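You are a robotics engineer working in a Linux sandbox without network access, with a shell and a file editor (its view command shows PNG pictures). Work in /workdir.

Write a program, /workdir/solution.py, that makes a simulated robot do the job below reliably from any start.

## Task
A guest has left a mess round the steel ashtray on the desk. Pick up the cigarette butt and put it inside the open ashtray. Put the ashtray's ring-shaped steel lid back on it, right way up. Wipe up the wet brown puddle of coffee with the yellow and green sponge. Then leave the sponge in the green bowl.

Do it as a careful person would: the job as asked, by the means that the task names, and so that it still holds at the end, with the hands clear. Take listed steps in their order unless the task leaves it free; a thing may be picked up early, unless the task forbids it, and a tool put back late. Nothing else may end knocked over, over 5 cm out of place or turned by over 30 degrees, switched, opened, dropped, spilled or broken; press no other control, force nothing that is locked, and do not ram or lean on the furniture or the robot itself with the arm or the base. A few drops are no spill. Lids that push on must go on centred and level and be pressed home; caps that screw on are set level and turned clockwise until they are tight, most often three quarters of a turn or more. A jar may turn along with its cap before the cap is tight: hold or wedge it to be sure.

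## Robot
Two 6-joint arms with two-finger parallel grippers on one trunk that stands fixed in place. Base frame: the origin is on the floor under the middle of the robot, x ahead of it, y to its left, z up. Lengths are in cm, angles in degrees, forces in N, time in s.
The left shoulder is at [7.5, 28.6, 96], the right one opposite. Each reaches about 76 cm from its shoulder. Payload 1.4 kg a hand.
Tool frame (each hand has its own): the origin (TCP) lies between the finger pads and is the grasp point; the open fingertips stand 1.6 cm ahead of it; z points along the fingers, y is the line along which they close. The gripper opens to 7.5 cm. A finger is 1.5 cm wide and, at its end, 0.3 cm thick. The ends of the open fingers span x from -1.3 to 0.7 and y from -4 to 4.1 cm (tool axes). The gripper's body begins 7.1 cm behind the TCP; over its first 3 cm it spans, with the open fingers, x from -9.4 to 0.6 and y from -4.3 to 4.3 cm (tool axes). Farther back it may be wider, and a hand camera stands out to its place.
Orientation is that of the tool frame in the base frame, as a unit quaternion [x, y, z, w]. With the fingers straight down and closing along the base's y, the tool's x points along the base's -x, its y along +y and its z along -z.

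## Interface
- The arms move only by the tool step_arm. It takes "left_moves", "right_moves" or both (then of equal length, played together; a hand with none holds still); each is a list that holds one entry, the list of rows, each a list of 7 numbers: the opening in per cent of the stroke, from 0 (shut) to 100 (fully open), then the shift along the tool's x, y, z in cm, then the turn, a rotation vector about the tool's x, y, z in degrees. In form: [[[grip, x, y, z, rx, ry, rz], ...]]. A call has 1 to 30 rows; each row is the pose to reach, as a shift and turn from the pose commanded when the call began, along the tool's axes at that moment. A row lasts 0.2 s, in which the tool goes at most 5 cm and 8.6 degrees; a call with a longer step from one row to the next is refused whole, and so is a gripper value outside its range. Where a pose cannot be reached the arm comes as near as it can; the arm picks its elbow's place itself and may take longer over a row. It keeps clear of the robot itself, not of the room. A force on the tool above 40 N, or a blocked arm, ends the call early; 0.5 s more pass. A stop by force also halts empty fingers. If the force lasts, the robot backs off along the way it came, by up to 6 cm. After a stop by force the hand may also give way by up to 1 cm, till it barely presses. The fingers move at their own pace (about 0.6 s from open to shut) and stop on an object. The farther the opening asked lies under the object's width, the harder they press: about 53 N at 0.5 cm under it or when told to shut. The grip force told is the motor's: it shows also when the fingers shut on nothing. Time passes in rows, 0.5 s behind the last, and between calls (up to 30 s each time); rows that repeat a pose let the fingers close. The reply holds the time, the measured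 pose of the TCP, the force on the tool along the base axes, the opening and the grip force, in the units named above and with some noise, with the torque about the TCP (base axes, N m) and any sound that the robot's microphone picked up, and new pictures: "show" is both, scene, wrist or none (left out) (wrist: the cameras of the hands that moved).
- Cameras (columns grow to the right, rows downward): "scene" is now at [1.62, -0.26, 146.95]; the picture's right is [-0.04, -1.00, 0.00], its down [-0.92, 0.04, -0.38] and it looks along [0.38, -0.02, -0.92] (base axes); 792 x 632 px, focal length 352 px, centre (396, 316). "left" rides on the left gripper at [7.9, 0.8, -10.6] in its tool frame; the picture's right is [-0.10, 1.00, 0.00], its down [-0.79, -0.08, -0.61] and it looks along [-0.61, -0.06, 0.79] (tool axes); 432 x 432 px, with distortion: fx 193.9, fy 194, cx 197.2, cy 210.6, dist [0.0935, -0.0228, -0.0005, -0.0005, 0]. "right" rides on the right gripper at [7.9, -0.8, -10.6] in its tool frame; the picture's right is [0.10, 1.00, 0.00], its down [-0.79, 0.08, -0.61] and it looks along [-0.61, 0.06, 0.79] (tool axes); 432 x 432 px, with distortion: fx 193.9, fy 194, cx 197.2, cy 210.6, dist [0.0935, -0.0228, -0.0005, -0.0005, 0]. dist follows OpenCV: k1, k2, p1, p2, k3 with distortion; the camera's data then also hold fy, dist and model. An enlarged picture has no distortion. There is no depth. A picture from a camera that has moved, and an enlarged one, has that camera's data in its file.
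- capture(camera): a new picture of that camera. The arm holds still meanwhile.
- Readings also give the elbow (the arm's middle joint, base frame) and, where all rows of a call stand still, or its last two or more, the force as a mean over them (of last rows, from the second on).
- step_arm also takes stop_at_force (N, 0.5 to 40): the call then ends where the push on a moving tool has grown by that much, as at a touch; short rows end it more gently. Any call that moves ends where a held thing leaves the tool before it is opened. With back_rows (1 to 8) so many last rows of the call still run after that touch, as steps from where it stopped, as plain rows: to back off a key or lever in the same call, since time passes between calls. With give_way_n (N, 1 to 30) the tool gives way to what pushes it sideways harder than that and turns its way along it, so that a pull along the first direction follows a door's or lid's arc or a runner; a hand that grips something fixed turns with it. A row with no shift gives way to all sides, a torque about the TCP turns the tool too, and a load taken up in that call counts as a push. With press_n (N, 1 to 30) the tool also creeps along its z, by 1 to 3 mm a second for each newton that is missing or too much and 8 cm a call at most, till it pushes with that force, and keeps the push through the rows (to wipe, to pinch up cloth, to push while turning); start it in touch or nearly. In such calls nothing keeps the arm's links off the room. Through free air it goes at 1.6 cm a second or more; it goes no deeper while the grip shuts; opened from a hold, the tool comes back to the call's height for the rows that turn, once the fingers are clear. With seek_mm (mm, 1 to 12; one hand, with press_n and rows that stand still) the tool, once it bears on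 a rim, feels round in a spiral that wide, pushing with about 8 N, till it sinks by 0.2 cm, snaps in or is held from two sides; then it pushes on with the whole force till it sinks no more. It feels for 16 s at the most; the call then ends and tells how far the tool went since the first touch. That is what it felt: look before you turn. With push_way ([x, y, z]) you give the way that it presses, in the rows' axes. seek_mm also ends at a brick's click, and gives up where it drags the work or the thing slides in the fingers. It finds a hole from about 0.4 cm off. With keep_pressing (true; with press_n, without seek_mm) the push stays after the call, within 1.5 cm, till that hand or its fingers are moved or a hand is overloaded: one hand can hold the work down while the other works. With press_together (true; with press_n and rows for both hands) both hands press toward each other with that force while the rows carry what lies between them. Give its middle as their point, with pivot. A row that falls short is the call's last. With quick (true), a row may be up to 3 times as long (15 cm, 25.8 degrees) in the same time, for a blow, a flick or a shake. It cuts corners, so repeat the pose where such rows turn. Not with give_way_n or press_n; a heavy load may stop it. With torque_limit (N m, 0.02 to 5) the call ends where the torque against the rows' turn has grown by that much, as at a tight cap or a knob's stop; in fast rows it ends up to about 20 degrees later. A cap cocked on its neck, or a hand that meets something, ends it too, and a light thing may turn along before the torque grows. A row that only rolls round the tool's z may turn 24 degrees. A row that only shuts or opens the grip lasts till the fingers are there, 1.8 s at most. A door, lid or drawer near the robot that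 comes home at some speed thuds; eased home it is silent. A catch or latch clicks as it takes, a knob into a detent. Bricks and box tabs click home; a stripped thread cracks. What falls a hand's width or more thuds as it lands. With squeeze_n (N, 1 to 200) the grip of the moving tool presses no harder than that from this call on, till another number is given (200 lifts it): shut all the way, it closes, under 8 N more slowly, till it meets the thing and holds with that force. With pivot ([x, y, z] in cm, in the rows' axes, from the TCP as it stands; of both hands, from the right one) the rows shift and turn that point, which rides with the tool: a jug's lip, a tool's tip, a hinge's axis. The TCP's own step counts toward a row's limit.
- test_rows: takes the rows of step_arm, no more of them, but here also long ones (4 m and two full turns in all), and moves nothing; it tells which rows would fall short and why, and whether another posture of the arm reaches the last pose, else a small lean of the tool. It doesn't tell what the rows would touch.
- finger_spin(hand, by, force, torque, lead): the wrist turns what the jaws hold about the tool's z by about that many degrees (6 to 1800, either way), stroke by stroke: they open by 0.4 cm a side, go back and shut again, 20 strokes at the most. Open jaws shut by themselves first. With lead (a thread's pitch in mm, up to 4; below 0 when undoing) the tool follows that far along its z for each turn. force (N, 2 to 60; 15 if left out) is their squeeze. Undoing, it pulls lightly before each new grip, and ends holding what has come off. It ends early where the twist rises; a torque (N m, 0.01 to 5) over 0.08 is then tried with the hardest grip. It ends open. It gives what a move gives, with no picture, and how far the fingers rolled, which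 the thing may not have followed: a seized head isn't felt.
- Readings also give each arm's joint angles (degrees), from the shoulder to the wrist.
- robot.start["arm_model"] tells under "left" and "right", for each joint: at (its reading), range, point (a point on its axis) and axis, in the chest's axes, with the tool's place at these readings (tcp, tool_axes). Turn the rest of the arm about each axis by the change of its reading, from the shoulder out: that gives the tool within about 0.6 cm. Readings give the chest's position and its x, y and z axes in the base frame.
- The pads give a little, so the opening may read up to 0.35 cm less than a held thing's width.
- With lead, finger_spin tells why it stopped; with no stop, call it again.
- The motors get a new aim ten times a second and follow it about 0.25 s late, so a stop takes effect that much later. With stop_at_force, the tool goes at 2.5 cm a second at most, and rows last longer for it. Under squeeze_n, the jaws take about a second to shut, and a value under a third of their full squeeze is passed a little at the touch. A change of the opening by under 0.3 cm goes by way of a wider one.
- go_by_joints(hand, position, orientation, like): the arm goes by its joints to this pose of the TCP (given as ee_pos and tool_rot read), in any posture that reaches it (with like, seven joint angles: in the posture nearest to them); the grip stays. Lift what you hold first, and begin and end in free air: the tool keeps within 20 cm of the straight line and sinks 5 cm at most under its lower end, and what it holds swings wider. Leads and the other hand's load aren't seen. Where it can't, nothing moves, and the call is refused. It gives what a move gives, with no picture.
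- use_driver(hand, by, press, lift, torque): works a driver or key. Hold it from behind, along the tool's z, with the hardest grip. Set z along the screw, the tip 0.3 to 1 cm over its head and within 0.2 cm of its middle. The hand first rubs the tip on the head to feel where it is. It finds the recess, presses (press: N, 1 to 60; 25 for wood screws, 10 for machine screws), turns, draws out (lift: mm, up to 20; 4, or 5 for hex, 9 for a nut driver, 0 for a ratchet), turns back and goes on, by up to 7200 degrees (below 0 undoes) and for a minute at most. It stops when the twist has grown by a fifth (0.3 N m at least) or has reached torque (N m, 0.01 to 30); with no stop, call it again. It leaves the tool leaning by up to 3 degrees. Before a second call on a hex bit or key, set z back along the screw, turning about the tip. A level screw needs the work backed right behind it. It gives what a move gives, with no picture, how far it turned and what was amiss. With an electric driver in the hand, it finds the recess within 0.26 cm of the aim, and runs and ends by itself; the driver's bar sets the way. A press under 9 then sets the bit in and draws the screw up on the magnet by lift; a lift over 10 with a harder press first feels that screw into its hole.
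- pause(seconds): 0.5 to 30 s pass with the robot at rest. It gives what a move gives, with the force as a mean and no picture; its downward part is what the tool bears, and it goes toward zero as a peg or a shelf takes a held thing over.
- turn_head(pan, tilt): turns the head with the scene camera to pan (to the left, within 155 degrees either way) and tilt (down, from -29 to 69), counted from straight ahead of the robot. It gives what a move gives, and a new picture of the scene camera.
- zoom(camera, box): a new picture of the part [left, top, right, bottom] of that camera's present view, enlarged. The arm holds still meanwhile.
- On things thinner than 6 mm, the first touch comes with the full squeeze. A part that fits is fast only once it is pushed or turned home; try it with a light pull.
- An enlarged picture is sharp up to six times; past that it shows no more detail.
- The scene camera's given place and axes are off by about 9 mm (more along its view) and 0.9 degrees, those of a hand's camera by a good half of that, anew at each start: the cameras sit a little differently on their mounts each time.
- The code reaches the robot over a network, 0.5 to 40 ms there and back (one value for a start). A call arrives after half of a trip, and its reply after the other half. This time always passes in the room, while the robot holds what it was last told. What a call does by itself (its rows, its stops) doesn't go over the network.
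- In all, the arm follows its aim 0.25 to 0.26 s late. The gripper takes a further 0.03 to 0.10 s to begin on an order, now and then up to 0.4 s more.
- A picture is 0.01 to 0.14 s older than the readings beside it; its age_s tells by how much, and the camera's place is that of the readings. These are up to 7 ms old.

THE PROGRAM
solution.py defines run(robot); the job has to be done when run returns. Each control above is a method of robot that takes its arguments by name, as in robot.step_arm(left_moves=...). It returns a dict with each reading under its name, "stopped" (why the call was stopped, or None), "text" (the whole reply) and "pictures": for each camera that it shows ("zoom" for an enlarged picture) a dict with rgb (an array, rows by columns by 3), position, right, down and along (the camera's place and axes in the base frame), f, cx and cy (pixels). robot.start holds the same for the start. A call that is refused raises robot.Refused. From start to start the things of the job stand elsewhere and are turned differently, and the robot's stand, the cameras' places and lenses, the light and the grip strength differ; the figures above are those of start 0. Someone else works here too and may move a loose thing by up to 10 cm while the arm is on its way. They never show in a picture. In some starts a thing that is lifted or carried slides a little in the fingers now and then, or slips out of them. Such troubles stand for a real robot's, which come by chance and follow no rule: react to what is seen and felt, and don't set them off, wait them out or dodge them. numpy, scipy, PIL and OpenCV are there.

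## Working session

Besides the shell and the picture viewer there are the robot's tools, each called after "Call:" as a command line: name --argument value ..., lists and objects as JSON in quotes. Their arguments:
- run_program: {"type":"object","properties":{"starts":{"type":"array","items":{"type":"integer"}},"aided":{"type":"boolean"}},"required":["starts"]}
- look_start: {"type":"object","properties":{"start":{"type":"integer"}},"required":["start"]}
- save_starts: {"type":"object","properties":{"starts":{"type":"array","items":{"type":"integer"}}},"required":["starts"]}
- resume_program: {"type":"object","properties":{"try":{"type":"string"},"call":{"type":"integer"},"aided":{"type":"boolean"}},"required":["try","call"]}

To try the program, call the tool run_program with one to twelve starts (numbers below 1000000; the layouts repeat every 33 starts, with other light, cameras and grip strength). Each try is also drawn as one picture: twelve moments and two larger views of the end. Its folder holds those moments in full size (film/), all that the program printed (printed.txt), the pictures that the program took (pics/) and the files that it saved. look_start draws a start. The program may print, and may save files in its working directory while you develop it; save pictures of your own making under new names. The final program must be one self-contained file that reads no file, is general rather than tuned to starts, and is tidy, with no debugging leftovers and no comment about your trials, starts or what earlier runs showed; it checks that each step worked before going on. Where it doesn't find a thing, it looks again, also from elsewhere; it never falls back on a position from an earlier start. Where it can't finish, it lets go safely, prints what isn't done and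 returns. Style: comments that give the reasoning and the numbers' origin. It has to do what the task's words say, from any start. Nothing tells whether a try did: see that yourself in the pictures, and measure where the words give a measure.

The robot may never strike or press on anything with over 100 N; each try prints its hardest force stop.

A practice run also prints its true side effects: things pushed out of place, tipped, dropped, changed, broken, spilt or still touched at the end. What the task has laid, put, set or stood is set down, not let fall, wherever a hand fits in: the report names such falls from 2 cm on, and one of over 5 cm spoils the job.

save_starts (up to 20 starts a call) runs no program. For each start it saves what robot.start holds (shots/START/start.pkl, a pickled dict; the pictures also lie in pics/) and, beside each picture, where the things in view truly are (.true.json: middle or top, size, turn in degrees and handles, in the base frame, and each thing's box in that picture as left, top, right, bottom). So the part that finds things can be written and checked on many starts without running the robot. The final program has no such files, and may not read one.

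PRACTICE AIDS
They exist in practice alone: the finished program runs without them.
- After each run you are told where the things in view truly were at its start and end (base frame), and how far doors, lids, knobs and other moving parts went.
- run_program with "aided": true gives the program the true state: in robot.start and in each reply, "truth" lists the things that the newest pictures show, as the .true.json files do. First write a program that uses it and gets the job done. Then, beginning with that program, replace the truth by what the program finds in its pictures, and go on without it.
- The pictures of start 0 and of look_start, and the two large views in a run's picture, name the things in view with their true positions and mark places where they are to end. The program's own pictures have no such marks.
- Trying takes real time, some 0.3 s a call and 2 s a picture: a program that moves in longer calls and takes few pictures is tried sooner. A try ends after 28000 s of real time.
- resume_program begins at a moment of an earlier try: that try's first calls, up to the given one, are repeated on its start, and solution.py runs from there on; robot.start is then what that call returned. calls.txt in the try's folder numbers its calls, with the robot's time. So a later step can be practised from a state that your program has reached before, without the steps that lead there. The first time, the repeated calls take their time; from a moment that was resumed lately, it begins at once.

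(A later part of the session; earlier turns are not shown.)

```bash
cd /workdir/dev; cat p2_vis.py
```

```text
# ---------------------------------------------------------------- the things' shapes
# Measured in enlarged pictures: (radius, height above the foot) in cm.

class Round:
    """A turned thing. An edge is (profile, outer, reach): where the profile's outer or inner
    contour shows, up to so many degrees round from the side that faces the camera."""

    def __init__(self, radius, height, edges):
        self.radius, self.height, self.edges = radius, height, edges
        self.body = np.array([radius * heading(a) + z * UP for a in range(0, 360, 15) for z in (0, height)])

    def outline(self, eye):
        """Points and tangents of the edges seen from the eye, in the thing's own frame."""
        points, tangents = [], []
        for profile, outer, reach in self.edges:
            angles = np.arange(-177.5, 180, 5)
            angles = np.radians(angles[abs(angles) <= reach])
            profile = np.array(profile)
            slope = (profile[:, 0] - norm(eye[:2]) * np.cos(angles)[:, None]) / np.maximum(eye[2] - profile[:, 1], 0.1)
            r, z = profile[np.argmax(slope if outer else -slope, axis=1)].T
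            angles += np.arctan2(eye[1], eye[0])
            points.append(np.c_[r * np.cos(angles), r * np.sin(angles), z])
            tangents.append(np.c_[-np.sin(angles), np.cos(angles), 0 * z])
        return np.vstack(points), np.vstack(tangents)


class Block:
    """The sponge: a block with rounded corners, long along x. Its outline is that of the green layer."""

    def __init__(self, length, width, height, corner, layer):
        self.length, self.width, self.height, self.layer = length, width, height, layer
        core = np.array([length / 2 - corner, width / 2 - corner, 0])
        self.radius = norm(core) + corner
        rim = [(core * np.sign(heading(a)), heading(a)) for a in range(15, 360, 30)]
        for s in np.linspace(-1, 1, 16):
            rim += [(core * [s, side, 0], np.array([0, side, 0])) for side in (-1, 1)]
            rim += [(core * [side, s, 0], np.array([side, 0, 0])) for side in (-1, 1)]
        self.normals = np.array([n for _, n in rim])
        self.rim = np.array([p for p, _ in rim]) + corner * self.normals
        self.body = np.vstack([self.rim[::2], self.rim[::2] + height * UP])

    def outline(self, eye):
        facing = ((eye - self.rim) * self.normals).sum(axis=1) > 0
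        return self.rim + np.outer(self.height - self.layer * facing, UP), np.cross(UP, self.normals)


LID = Round(5.05, 1.5, [([(5.05, 0.02), (4.96, 0.9), (4.0, 1.42)], True, 180),
                        ([(4.09, 1.39)], True, 130),
                        ([(4.34, 1.0)], True, 80),
                        ([(2.13, 1.53), (2.09, 1.18), (1.96, 0.84)], False, 180)])
ASHTRAY = Round(4.65, 3.4, [([(4.54, 3.4)], True, 180),
                            ([(3.2, 0.05), (3.82, 0.46), (4.4, 0.91), (4.6, 1.21), (4.68, 1.97)], True, 85)])
BOWL = Round(5.75, 7.0, [([(5.74, 6.98)], True, 180),
                         ([(5.36, 6.96)], True, 180),
                         ([(3.2, 0.05), (4.2, 0.62), (4.76, 1.22), (5.48, 3.67), (5.74, 6.82)], True, 85)])
SPONGE = Block(9.4, 6.3, 3.3, 0.8, 0.6)
BUTT = Round(1.6, 0.7, [])
PUDDLE = Round(6.0, 0.0, [])


class Thing:
    """A shape at a place: the middle of its foot, and its axes."""

    def __init__(self, shape, foot, axes=np.eye(3), score=0.0):
        self.shape, self.foot, self.axes, self.score = shape, np.array(foot, float), axes, score

    @property
    def tilt(self):
        return np.degrees(np.arccos(min(1, self.axes[2, 2])))

    @property
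    def yaw(self):
        return yaw_of(self.axes[:, 0])

    @property
    def body(self):
        return self.foot + self.shape.body @ self.axes.T

    @property
    def crown(self):
        """The middle of its top, which pictures fix better than its foot."""
        return self.foot + self.shape.height * self.axes[:, 2]

    @property
    def top(self):
        return self.body[:, 2].max()

    def moved(self, shift, axes=np.eye(3)):
        """The thing turned about the origin, then shifted: takes it out of a frame at that pose."""
        return Thing(self.shape, shift + axes @ self.foot, axes @ self.axes, self.score)

    def relative_to(self, position, axes):
        return self.moved(-axes.T @ position, axes.T)


def apart(thing, other):
    return norm((thing.foot - other.foot)[:2])


# ---------------------------------------------------------------- pictures

class View:
    """An enlarged (so undistorted) picture with its camera."""

    def __init__(self, picture, origin, axes, white):
        self.rgb, self.origin, self.axes, self.white = picture["rgb"], origin, axes, white
        self.matrix = np.array([[picture["f"], 0, picture["cx"]], [0, picture["f"], picture["cy"]], [0, 0, 1]]) @ axes.T
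        self.hidden = np.zeros(self.rgb.shape[:2], np.uint8)

    def pixels(self, points):
        image = (points - self.origin) @ self.matrix.T
        return image[..., :2] / np.maximum(image[..., 2:], 0.5)

    def rays(self, pixels):
        return np.c_[pixels, np.ones(len(pixels))] @ np.linalg.inv(self.matrix).T

    def on_plane(self, pixels, z):
        rays = self.rays(pixels)
        return self.origin + rays * (z - self.origin[2]) / np.minimum(rays[:, 2:], -1e-3)

    def sample(self, image, points):
        """The image's values where these points show; 0 outside the picture."""
        return ndimage.map_coordinates(image, self.pixels(points).T[::-1], order=0)

    def hide(self, points):
        """Leaves out what lies behind this convex body."""
        cv2.fillConvexPoly(self.hidden, cv2.convexHull(self.pixels(points).round().astype(np.int32)), 1)

    def colours(self):
        """Log red, and log red/green and green/blue against the desk's: free of light and cast."""
        red, green, blue = np.log(cv2.GaussianBlur(self.rgb.astype(np.float32), (0, 0), 0.8) + 4).transpose(2, 0, 1)
        return red, red - green - self.white[0], green - blue - self.white[1]

    def balance(self, points):
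        """Takes the desk's colour from these points, most of which must show bare desk."""
        seen = self.sample(1 - self.hidden, points) > 0
        self.white += [np.median(self.sample(c, points[seen])) for c in self.colours()[1:]]

    def edges(self, shape):
        """Thin, sharp edges as vectors at twice their angle, so that either contrast counts alike.

        Steel mirrors the room and the arm casts shadows, but such slopes are broad: they are taken off.
        """
        if shape is SPONGE:
            image, faint = cv2.GaussianBlur(np.clip(self.colours()[1], -0.45, -0.05), (0, 0), 1.0), 0.015
        else:
            image, faint = cv2.GaussianBlur(np.log(self.rgb.mean(axis=2) + 15), (0, 0), 1.0), 0.008
        gx, gy = (cv2.Sobel(image.astype(np.float32), cv2.CV_32F, i, 1 - i) / 8 for i in (1, 0))
        slope = np.hypot(gx, gy) + 1e-9
        nx, ny = gx / slope, gy / slope
        v, u = np.indices(slope.shape, dtype=np.float32)

        def beside(d):
            return sum(cv2.remap(g, u + d * nx, v + d * ny, cv2.INTER_LINEAR) * n for g, n in ((gx, nx), (gy, ny)))

        sharp = np.maximum(slope - np.maximum(beside(3) + beside(-3), 0) / 2, 0)
        sharp *= (slope >= beside(1)) & (slope >= beside(-1)) & (cv2.dilate(self.hidden, np.ones((7, 7))) == 0)
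        weight = sharp ** 2 / (sharp ** 2 + faint ** 2)
        return np.dstack([weight * (nx * nx - ny * ny), weight * 2 * nx * ny])


def smoothed(edges, blur):
    """Blurred so that a full edge still counts 1 on its crest, and a bundle of reflections no more."""
    field = cv2.GaussianBlur(edges, (0, 0), blur) * np.float32(2.5 * blur)
    return field / np.maximum(norm(field), 1)[..., None]


def doubled(normals):
    x, y = np.moveaxis(normals / norm(normals)[..., None], -1, 0)
    return np.stack([x * x - y * y, 2 * x * y], axis=-1)


def outline_normals(view, points, tangents):
    along = view.pixels(points + 0.05 * tangents) - view.pixels(points)
    return along[..., ::-1] * [1, -1] / np.maximum(norm(along), 1e-9)[..., None]


def fit(view, guess, across, depth, tilt, seed):
    """The pose near the guess at which the thing's outline lies best on the picture's edges.

    across and depth (cm, to the line of sight) and tilt (degrees) tell how unsure the guess is.
    Many random poses are improved side by side on ever less blurred edges. The score is the
    share of the visible outline that lies on an edge.
    """
    edges, random = view.edges(guess.shape), np.random.default_rng(seed)
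    sight = levelling((view.origin - guess.foot) / norm(view.origin - guess.foot))
    spread = np.array([across, across, depth, tilt, tilt, max(tilt, 3) if guess.shape is SPONGE else 0.01])

    def posed(x):
        return Thing(guess.shape, guess.foot + x[:3] @ sight, guess.axes @ turn(x[3:]))

    def pixels(poses):
        matrices = (view.matrix @ guess.axes @ turn(poses[:, 3:])).astype(np.float32)
        shifts = ((guess.foot + poses[:, :3] @ sight - view.origin) @ view.matrix.T).astype(np.float32)
        image = (matrices.reshape(-1, 3) @ points.T.astype(np.float32)).reshape(len(poses), 3, -1) + shifts[:, :, None]
        return image[:, 0] / image[:, 2], image[:, 1] / image[:, 2]

    def scores(poses):
        match = cv2.remap(field, *pixels(poses), cv2.INTER_LINEAR).reshape(len(poses), -1) @ doubled(normals).ravel()
        return match / visible - 0.004 * ((poses / spread) ** 2).sum(axis=1)

    poses, best = random.normal(size=(20000, 6)) * spread, np.zeros(6)
    for blur, keep in ((4, 200), (2.5, 80), (1.6, 25), (1.1, 6), (1.1, 3)):
        thing = posed(best)
        points, tangents = guess.shape.outline(thing.axes.T @ (view.origin - thing.foot))
        placed = thing.foot + points @ thing.axes.T
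        normals = outline_normals(view, placed, tangents @ thing.axes.T)
        visible = max(view.sample(1 - view.hidden, placed).sum(), len(points) / 3)
        # Steps are scaled so that each moves the outline by about the blur, whichever way it goes.
        nudged = np.stack(pixels(best + 0.05 * np.r_[np.zeros((1, 6)), np.eye(6)]), axis=-1)
        effect = ((nudged[1:] - nudged[0]) * normals).sum(axis=-1) / 0.05
        scale = np.linalg.cholesky(np.linalg.inv(effect @ effect.T / len(points) / blur ** 2 + np.diag(spread ** -2.0)))
        field = smoothed(edges, blur)
        poses = poses[np.argsort(-scores(poses))[:keep]]
        for step in (0.8, 0.6, 0.5, 0.4, 0.3, 0.2, 0.15):
            trials = poses[:, None] + step * random.normal(size=(keep, 2400 // keep, 6)) @ scale.T
            trials[:, 0] = poses
            marks = scores(trials.reshape(-1, 6)).reshape(keep, -1)
            poses = trials[np.arange(keep), marks.argmax(axis=1)]
        best = poses[marks.max(axis=1).argmax()]
    thing = posed(best)
    thing.score = marks.max()
    return thing


def likely_places(view, shape, grid):
    """The three places of the grid where an upright round thing's outline matches best."""
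    field, marks = smoothed(view.edges(shape), 1.3), np.zeros(grid.shape[:2])
    for rows in np.array_split(np.arange(grid.shape[0]), 4):
        for columns in np.array_split(np.arange(grid.shape[1]), 8):
            feet = grid[np.ix_(rows, columns)].reshape(-1, 3)
            points, tangents = shape.outline(view.origin - feet.mean(axis=0))
            ways = doubled(outline_normals(view, feet.mean(axis=0) + points, tangents))
            found = cv2.remap(field, view.pixels(feet[:, None] + points).astype(np.float32), None, cv2.INTER_LINEAR)
            marks[np.ix_(rows, columns)] = (found * ways).sum(axis=2).mean(axis=1).reshape(len(rows), -1)
    peaks = np.argwhere(marks == ndimage.maximum_filter(marks, 25))
    return sorted((Thing(shape, grid[i, j], score=marks[i, j]) for i, j in peaks), key=lambda t: -t.score)[:3]


class Patch:
    """A connected part of a mask, laid on a level plane."""

    def __init__(self, view, mask, z):
        self.mask = mask
        contour = cv2.findContours(mask.astype(np.uint8), cv2.RETR_EXTERNAL, cv2.CHAIN_APPROX_NONE)[0][0][:, 0]
        self.border = view.on_plane(contour, z)
        flat = self.border[:, :2].astype(np.float32)
        self.area = cv2.contourArea(flat)
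        middle, sides, angle = cv2.minAreaRect(flat)
        self.middle, self.length, self.width = at_height(middle, z), max(sides), min(sides)
        self.yaw = angle + (90 if sides[1] > sides[0] else 0)


def patches(view, mask, z, least=12):
    count, labels, stats, _ = cv2.connectedComponentsWithStats((mask & (view.hidden == 0)).astype(np.uint8))
    return [Patch(view, labels == i, z) for i in range(1, count) if stats[i, cv2.CC_STAT_AREA] >= least]


# Colours as (log red/green, log green/blue) against the desk: the butt's filter (0.35, 0.7) and as
# bright as the desk, coffee (0.5, 0.8) and half as bright, the sponge's green (-0.6, 0.4) and yellow
# (0.1, 0.8), the bowl (-0.2, 0.05). The limits below lie about halfway between them.

def find_butts(view, desk, shade=0.25):
    """Butts lying on a plane at that height, the likeliest first: an orange filter with a white end.

    shade is the log of how much darker than the desk a shadow may make them.
    """
    red, warm, yellow = view.colours()
    z, found = desk + BUTT.height / 2, []
    orange = patches(view, (warm > 0.2) & (yellow > 0.35) & (red > np.log(40) - shade), z)
    for puddle in [patch for patch in orange if patch.area > 6]:    # in the coffee, it stands out by being brighter
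        orange += patches(view, ndimage.binary_erosion(puddle.mask) & (red > np.median(red[puddle.mask]) + 0.35), z)
    for patch in orange:
        if not (0.9 < patch.length < 3.6 and 0.25 < patch.width < 1.6):
            continue
        around = patch.middle + 2.5 * np.array([heading(a) for a in range(0, 360, 10)])
        lit = view.sample(red * (view.hidden == 0), around)
        brightness = np.percentile(red[patch.mask], 70) - np.median(lit[lit > 0]) if lit.any() else 0
        blue = red - warm - yellow
        ends = [view.sample(blue, patch.middle + np.outer(np.linspace(1.1, 1.7, 7), heading(patch.yaw + a))).max()
                for a in (0, 180)]
        yaw = patch.yaw + 180 * np.argmax(ends)
        note('   butt?', patch.middle, patch.length, patch.width, brightness, np.array(ends), np.median(warm[patch.mask]), np.median(yellow[patch.mask]))
        if brightness > -shade:
            score = min(brightness, 0) + min(np.ptp(ends), 0.3) - 0.3 * abs(patch.length - 2)
            # The filter is 2 cm of the 3.2, so the middle lies a little towards the white end.
            found.append(Thing(BUTT, at_height(patch.middle + 0.3 * heading(yaw), desk), turn(yaw * UP), score))
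    return sorted(found, key=lambda t: -t.score)


def find_sponges(view, desk):
    """Rough places of a sponge whose foot is at that height, from its green top."""
    _, warm, yellow = view.colours()
    green = ndimage.binary_opening((warm < -0.33) & (yellow > 0.18), iterations=2)
    found = sorted(patches(view, green, desk + SPONGE.height - SPONGE.layer / 2), key=lambda p: -p.area)
    return [Thing(SPONGE, at_height(p.middle, desk), turn(p.yaw * UP), p.area) for p in found if 8 < p.area < 120]


def find_puddles(view, desk):
    """Wet coffee, the largest patch first. It is dark, while a dry stain is only a little darker than the desk."""
    red, warm, yellow = view.colours()
    found = []
    for patch in patches(view, (warm > 0.13) & (yellow > 0.15), desk):
        around = ndimage.binary_dilation(patch.mask, iterations=8) & ~patch.mask
        darkness = np.median(red[around]) - np.median(red[patch.mask])
        if 4 < patch.area < 300:
            note('   puddle?', patch.middle, patch.area, darkness, np.median(warm[patch.mask]))
        if 4 < patch.area < 300 and darkness > 0.3 and np.median(warm[patch.mask]) > 0.3:
            found.append(patch)
    return sorted(found, key=lambda patch: -patch.area)


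class Camera:
    """A camera, whose given place can be corrected."""

    def __init__(self, robot, name):
        self.robot, self.name = robot, name
        self.whole = robot.start["pictures"][name]
        self.white = np.zeros(2, np.float32)
        self.shift = np.zeros(3)    # where it sees a thing, less where the head's camera does

    @staticmethod
    def given_pose(picture):
        axes = np.array([picture[key] for key in ("right", "down", "along")]).T
        return np.array(picture["position"]), Rotation.from_matrix(axes).as_matrix()

    def enlarge(self, points, origin, axes):
        """A picture of the part of the view from this pose that holds the points."""
        pixels = View(self.whole, origin, axes, self.white).pixels(points)
        size = np.array(self.whole["rgb"].shape[1::-1])
        low, high = np.clip(pixels.min(axis=0), 0, size), np.clip(pixels.max(axis=0), 0, size)
        half = size * np.clip(((high - low) / size).max(), 1 / 6, 1) / 2
        middle = np.clip((low + high) / 2, half, size - half)
        box = np.r_[middle - half, middle + half].round().astype(int).tolist()
        return self.robot.zoom(camera=self.name, box=box)["pictures"]["zoom"]

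    def measure(self, guess, across, depth, tilt, behind=()):
        """The thing near the guess, from a close-up; None if it is not there."""
        view = self.look(surroundings(guess.body, 0.5 + 2 * across))
        for thing in behind:
            view.hide(thing.body)
        if guess.shape is BUTT:
            found = find_butts(view, guess.foot[2], self.shade)
        else:    # a wide search may end on a reflection, so it is made twice
            best = max((fit(view, guess, across, depth, tilt, seed) for seed in range(1 + (across > 1))), key=lambda t: t.score)
            show(view, best, guess, (across, depth, tilt))
            return best if best.score > self.least_score else None
        return next((thing for thing in found if apart(thing, guess) < 1 + 3 * across), None)

    def slid_to(self, thing, z, upright=True):
        """The thing with its foot at a known height, its top staying on the same line of sight."""
        axes = levelling(thing.axes[:, 2]) @ thing.axes if upright else thing.axes
        rise, ray = thing.shape.height * axes[:, 2], thing.crown - self.origin
        crown = self.origin + ray * (z + rise[2] - self.origin[2]) / ray[2]
        return Thing(thing.shape, crown - rise, axes, thing.score)


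def surroundings(points, margin):
    return (np.atleast_2d(points)[:, None] + margin * np.r_[np.eye(3), -np.eye(3)]).reshape(-1, 3)


class HeadCamera(Camera):
    least_score, shade = 0.45, 0.3

    def __init__(self, robot):
        super().__init__(robot, "scene")
        self.advance = 0.0    # how far along its view it truly lies from its given place

    def point(self, pan, tilt):
        self.whole = self.robot.turn_head(pan=pan, tilt=tilt)["pictures"]["scene"]

    def pose(self, picture):
        origin, axes = self.given_pose(picture)
        return origin + self.advance * axes[:, 2], axes

    @property
    def origin(self):
        return self.pose(self.whole)[0]

    def look(self, points):
        picture = self.enlarge(points, *self.pose(self.whole))
        return View(picture, *self.pose(picture), self.white)


# In the tool's frame, with y counted outward from the pad: the point of a finger that shows as
# its tip to the hand's camera, and bodies that enclose the finger's point and its root.
FINGER_TIP = np.array([0.45, 0.18, 1.6])
FINGER_POINT = np.array([[0.55, -0.05, 1.7], [0.55, 0.45, 1.7], [-0.5, -0.05, 1.7], [0.7, 0.95, -0.6],
                         [0.7, -0.05, -7.1], [-5.5, -0.05, -7.1]])
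FINGER_ROOT = np.array([[0.7, 0.95, -0.6], [0.7, 3.0, -5.0], [0.7, 3.0, -7.1], [0.7, 0, -7.1], [-5.5, 0, -7.1]])
PALM = np.array([[x, y, z] for x in (-9.4, -4.4, 0.6) for y in (-5.5, 0, 5.5) for z in (-7.1, -10)])


def finger(points, width, side):
    return (points + [0, width / 2, 0]) * [1, side, 1]


class HandCamera(Camera):
    """Sees things in its arm's own frame: where the readings would have to be to meet them."""
    least_score, shade = 0.38, 1.2

    def __init__(self, robot, arm):
        super().__init__(robot, arm.name)
        self.arm = arm
        (position, axes), (origin, sight) = arm.read_pose(), self.given_pose(self.whole)
        self.given_mount = self.mount = (axes.T @ (origin - position), axes.T @ sight)
        self.calibrated = False
        self.tips_seen = {}    # by opening and side

    @property
    def origin(self):
        return self.arm.position + self.arm.axes @ self.mount[0]

    def look(self, points):
        position, axes = self.arm.position, self.arm.axes
        picture = self.enlarge(points, self.origin, axes @ self.mount[1])
        view = View(picture, self.origin, axes @ self.mount[1], self.white)
        if self.calibrated:
            for part in [finger(p, self.arm.width, side) for p in (FINGER_POINT, FINGER_ROOT) for side in (-1, 1)] + [PALM]:
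                view.hide(position + part @ axes.T)
        return view

    def sight_tips(self):
        """Notes each fingertip (tool frame) that shows clearly, with the ray to it (camera frame)."""
        position, axes = self.arm.position, self.arm.axes
        tips = np.array([finger(FINGER_TIP, self.arm.width, side) for side in (-1, 1)])
        view = self.look(surroundings(position + tips @ axes.T, 2.4))
        grey = cv2.GaussianBlur(view.rgb.mean(axis=2), (0, 0), 0.7)
        scale = norm(np.subtract(*view.pixels(position + tips @ axes.T))) / norm(tips[0] - tips[1])
        for tip, (u, v) in zip(tips, view.pixels(position + tips @ axes.T).astype(int)):
            reach = int(1.7 * scale)
            left, top = max(u - reach, 0), max(v - reach, 0)
            window = grey[top:v + reach, left:u + reach]
            dark, light = np.percentile(window, 2), np.median(window[:reach])
            labels, _ = ndimage.label(ndimage.binary_opening(window < dark + 0.4 * (light - dark), np.ones((5, 5))))
            if light < 2 * dark or not labels[-1].any():
                continue
            rows, columns = np.nonzero(labels == np.bincount(labels[-1][labels[-1] > 0]).argmax())
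            end, point = rows < rows.min() + 0.15 * scale, rows < rows.min() + 0.5 * scale
            note('   tip', rows.min(), point.sum() / scale ** 2, dark, light)
            # The last 0.5 cm of a finger cover about 0.2 square cm; more or less is something behind it.
            if rows.min() > 0 and 0.14 < point.sum() / scale ** 2 < 0.3:
                ray = view.axes.T @ view.rays([[left + columns[end].mean(), top + rows.min() - 0.5]])[0]
                self.tips_seen[self.arm.opening, tip[1] > 0] = tip, ray
        return view

    def calibrate(self, desk):
        """Finds where the camera sits, from the fingertips at two openings against the desk."""
        for opening in (STROKE, 4.0):
            self.arm.grip(opening)
            view = self.sight_tips()
        if len(self.tips_seen) < 3:    # two fix its place, a third checks them
            return
        tips, rays = np.array(list(self.tips_seen.values())).transpose(1, 0, 2)
        self.tips_seen = {}

        def mount(x):
            return self.given_mount[0] + x[:3], self.given_mount[1] @ turn(x[3:])

        def misfit(x):
            origin, axes = mount(x)
            seen = (tips - origin) @ axes
            # A tip is seen to about 0.002 rad; the mount is off by about 0.5 cm and 0.5 degrees.
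            return np.r_[(seen[:, :2] / seen[:, 2:] - rays[:, :2]).ravel() / 0.002, x / 0.5]

        result = least_squares(misfit, np.zeros(6))
        note('mount', self.name, result.x, result.fun[:-6])
        if abs(result.fun).max() < 4:
            self.mount, self.calibrated = mount(result.x), True
            view.balance(view.on_plane(np.mgrid[10:430:10, 10:170:10].reshape(2, -1).T, desk))
```

```bash
cd /workdir/dev; cat p3_hand.py
```

```text
# ---------------------------------------------------------------- a hand at work

DESK = 75.0    # a standard desk's height; each hand corrects it for itself by sight and touch
CAMERA_BODY = np.array([[8.7 + x, y, -11.6 + z] for x in (-4, -1.4, 1.4) for y in (-2.2, 2.2) for z in (-1.4, 1.4)])
TIPS = FINGER_TIP * [1, 0, 1]    # midway between the fingers' lowest corners


def gaps(points, things, hollow=None):
    """How near the points come to each of the things, taken as upright cylinders; one shape may be hollow."""
    found = [np.inf]
    for thing in things:
        outside = norm((points - thing.foot)[:, :2]) - thing.shape.radius
        found.append(np.maximum(abs(outside) if thing.shape is hollow else outside, points[:, 2] - thing.top).min())
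    return np.array(found)


class Hand(Arm):
    """An arm with its camera and what it holds. Things that it is given are in the head camera's frame."""

    def __init__(self, robot, name):
        super().__init__(robot, name)
        self.camera = HandCamera(robot, self)
        self.load = None              # the held thing, in the tool's frame
        self.gape = STROKE            # the opening with which the fingers went round it
        self.doubted = np.zeros(3)    # a shift of the camera's that has been seen only once
        self.parked = False

    @property
    def held(self):
        return self.load.moved(self.position, self.axes)

    @property
    def tips(self):
        return self.position + self.axes @ TIPS

    def parts(self, opening):
        """Points on the outside of the hand and its load, in the tool's frame."""
        steps = np.linspace(0, 1, 6)[:, None, None]
        plate = (FINGER_TIP + steps * (np.r_[FINGER_POINT, FINGER_ROOT] - FINGER_TIP)).reshape(-1, 3)
        between = np.linspace(finger(FINGER_TIP, opening, -1), finger(FINGER_TIP, opening, 1), 9)
        return np.vstack([finger(plate, opening, -1), finger(plate, opening, 1), between, PALM, CAMERA_BODY]
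                         + ([self.load.body] if self.load else []))

    def strain(self, position, axes):
        return super().strain(position + self.camera.shift, axes)

    def cost(self, position, axes, opening, things, hollow=None):
        """How awkward a pose is for the arm, and how near it brings the hand to the things."""
        strain = self.strain(position, axes)
        if strain == np.inf:
            return strain
        room = np.r_[gaps(position + self.parts(opening) @ axes.T, things, hollow),
                     (position + CAMERA_BODY @ axes.T)[:, 2].min() - DESK]
        return strain + (np.maximum(0, 2 - room) ** 2).sum()

    def play(self, path, rest=2, **options):
        super().play(path, rest, **options)
        if self.load and not self.has_hold:
            raise Trouble("the held thing slipped out")

    def travel(self, position, axes, things, pace=2.5):
        """Goes there, or stays above it, just high enough for the hand and its load to clear the things."""
        self.parked = False
        start, here, there = self.position, self.joints(*self.read_pose()), self.joints_for(position, axes)
        parts, heights = self.parts(max(self.width, self.opening)), []
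        for s in np.linspace(0, 1, 20):
            place = at_height(start + s * (position - start), 0)
            points = place + parts @ (self.sag_at(place) @ self.pose_of(here + s * (there - here))[1]).T - self.camera.shift
            floor = np.full(len(points), DESK)
            for thing in things:
                over = norm((points - thing.foot)[:, :2]) < thing.shape.radius + 2.5
                floor[over] = np.maximum(floor[over], thing.top)
            heights.append((floor + 1.8 - points[:, 2]).max())
        if start[2] < max(heights):
            self.move(at_height(start, max(heights)), pace=1.5)
        self.move(at_height(position, max(*heights, position[2])), axes, pace)
        if max(heights[-1], position[2]) < max(heights) - 0.3:
            self.move(at_height(position, max(heights[-1], position[2])), axes, pace=1.5)

    def free_spots(self, things):
        """Places on this hand's side of the desk, those with most room for the hand first."""
        def room(spot):
            return min(10, gaps(spot - np.outer([0, 6, 12], heading(self.azimuth(spot))), things).min())

        return sorted((np.array([x, self.side * y, DESK]) for y in (38, 45, 31, 24, 17) for x in (49, 55)), key=room, reverse=True)

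    def park(self, things):
        """Gets out of the head camera's sight: beside the trunk, or with a load, low over the desk's side."""
        if self.load:
            spot = self.free_spots(things)[0]
            self.travel(*self.carrying(spot + self.camera.shift + 3 * UP, self.azimuth(spot)), things)
        elif not self.parked:
            yaw = 35 if self.side > 0 else -20
            if self.position[2] < DESK + 12:
                self.move(at_height(self.position, DESK + 13), pace=1.5)
            self.move(at_height(self.base + 18 * heading(yaw), DESK + 23), tool_axes(yaw, 0), pace=4)
            self.parked = True

    def put_down(self, things):
        self.park(things)
        self.lower(at_height(self.position, DESK), self.axes)
        self.release()

    def recover(self):
        """After a mishap: keeps a load that it still has, else opens."""
        self.reading = self.robot.pause(seconds=1)
        if not (self.load and self.has_hold):
            self.release()

    def calibrate(self, things):
        """Holds the fingers over bare desk to find the camera's place."""
        for spot in self.free_spots(things)[:5]:
            if self.camera.calibrated:
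                return
            yaw = self.azimuth(spot)
            self.travel(spot - 10 * heading(yaw) + 13 * UP, tool_axes(yaw, 10), things)
            self.camera.calibrate(DESK)
        if not self.camera.calibrated:
            raise Trouble(f"the {self.name} camera does not see its fingertips")

    def approach(self, position, axes, opening, things):
        """Comes to a place over a thing, ready to look at it and to take it."""
        self.calibrate(things)
        self.opening = self.gape = opening
        self.travel(position + self.camera.shift, axes, things)

    def sight(self, thing, unsure, level=False):
        """Measures a thing at rest, and learns from it how far the arm's frame is off; with level, also its sag."""
        for unsure in (unsure, unsure + 0.8):
            found = self.camera.measure(thing.moved(self.camera.shift), unsure, unsure, 1.2 + 1.5 * unsure,
                                        [self.held] if self.load else [])
            if found:
                break
        else:
            raise Trouble("a thing is no longer where it was seen")
        fix = levelling(thing.axes[:, 2]).T @ levelling(found.axes[:, 2]) if level else np.eye(3)
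        found, swing = found.moved(self.position - fix @ self.position, fix), turn(self.azimuth(self.position) * UP)
        shift, sag = found.crown - thing.crown, swing.T @ fix @ swing @ self.sag
        note('sight', found.foot, 'shift', shift, 'sag', turn_of(sag))
        # The shift changes by up to 2 cm across the desk. More means that the thing has been moved,
        # unless it comes out the same after the head has looked anew.
        if min(norm(shift - self.camera.shift), 2 * norm(shift - self.doubted)) > 2.5 or norm(turn_of(sag)) > 10:
            self.doubted = shift
            raise Trouble("a thing seems to have been moved")
        self.camera.shift, self.sag = shift, sag
        return found

    def take(self, thing, opening, squeeze, least, most):
        """Shuts the fingers on the thing, which must then hold them so far apart."""
        self.grip(opening, squeeze)
        note('take', self.width, self.position, self.force)
        if not (self.has_hold and least < self.width < most):
            raise Trouble("the fingers did not get hold")
        self.load = thing.relative_to(self.position, self.axes)

    def release(self):
        self.load, self.opening = None, self.gape
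        self.play([], rest=6)

    def check_load(self):
        """Measures how the held thing sits in the fingers now."""
        found = self.camera.measure(self.held, 0.5, 0.5, 4)
        if found is None:
            raise Trouble("the held thing has shifted")
        self.load = found.relative_to(self.position, self.axes)
        note('load', self.load.foot, self.load.axes[:, 2], self.width)

    def carrying(self, foot, yaw, pitch=0):
        """The pose that holds the load with its foot here, level or pitched up, the hand heading this way."""
        axes = levelling(self.held.axes[:, 2]) @ self.axes
        axes = turn(yaw * UP) @ turn([0, -pitch, 0]) @ turn((90 - yaw_of(axes[:, 1])) * UP) @ axes
        return foot - axes @ self.load.foot, axes
```

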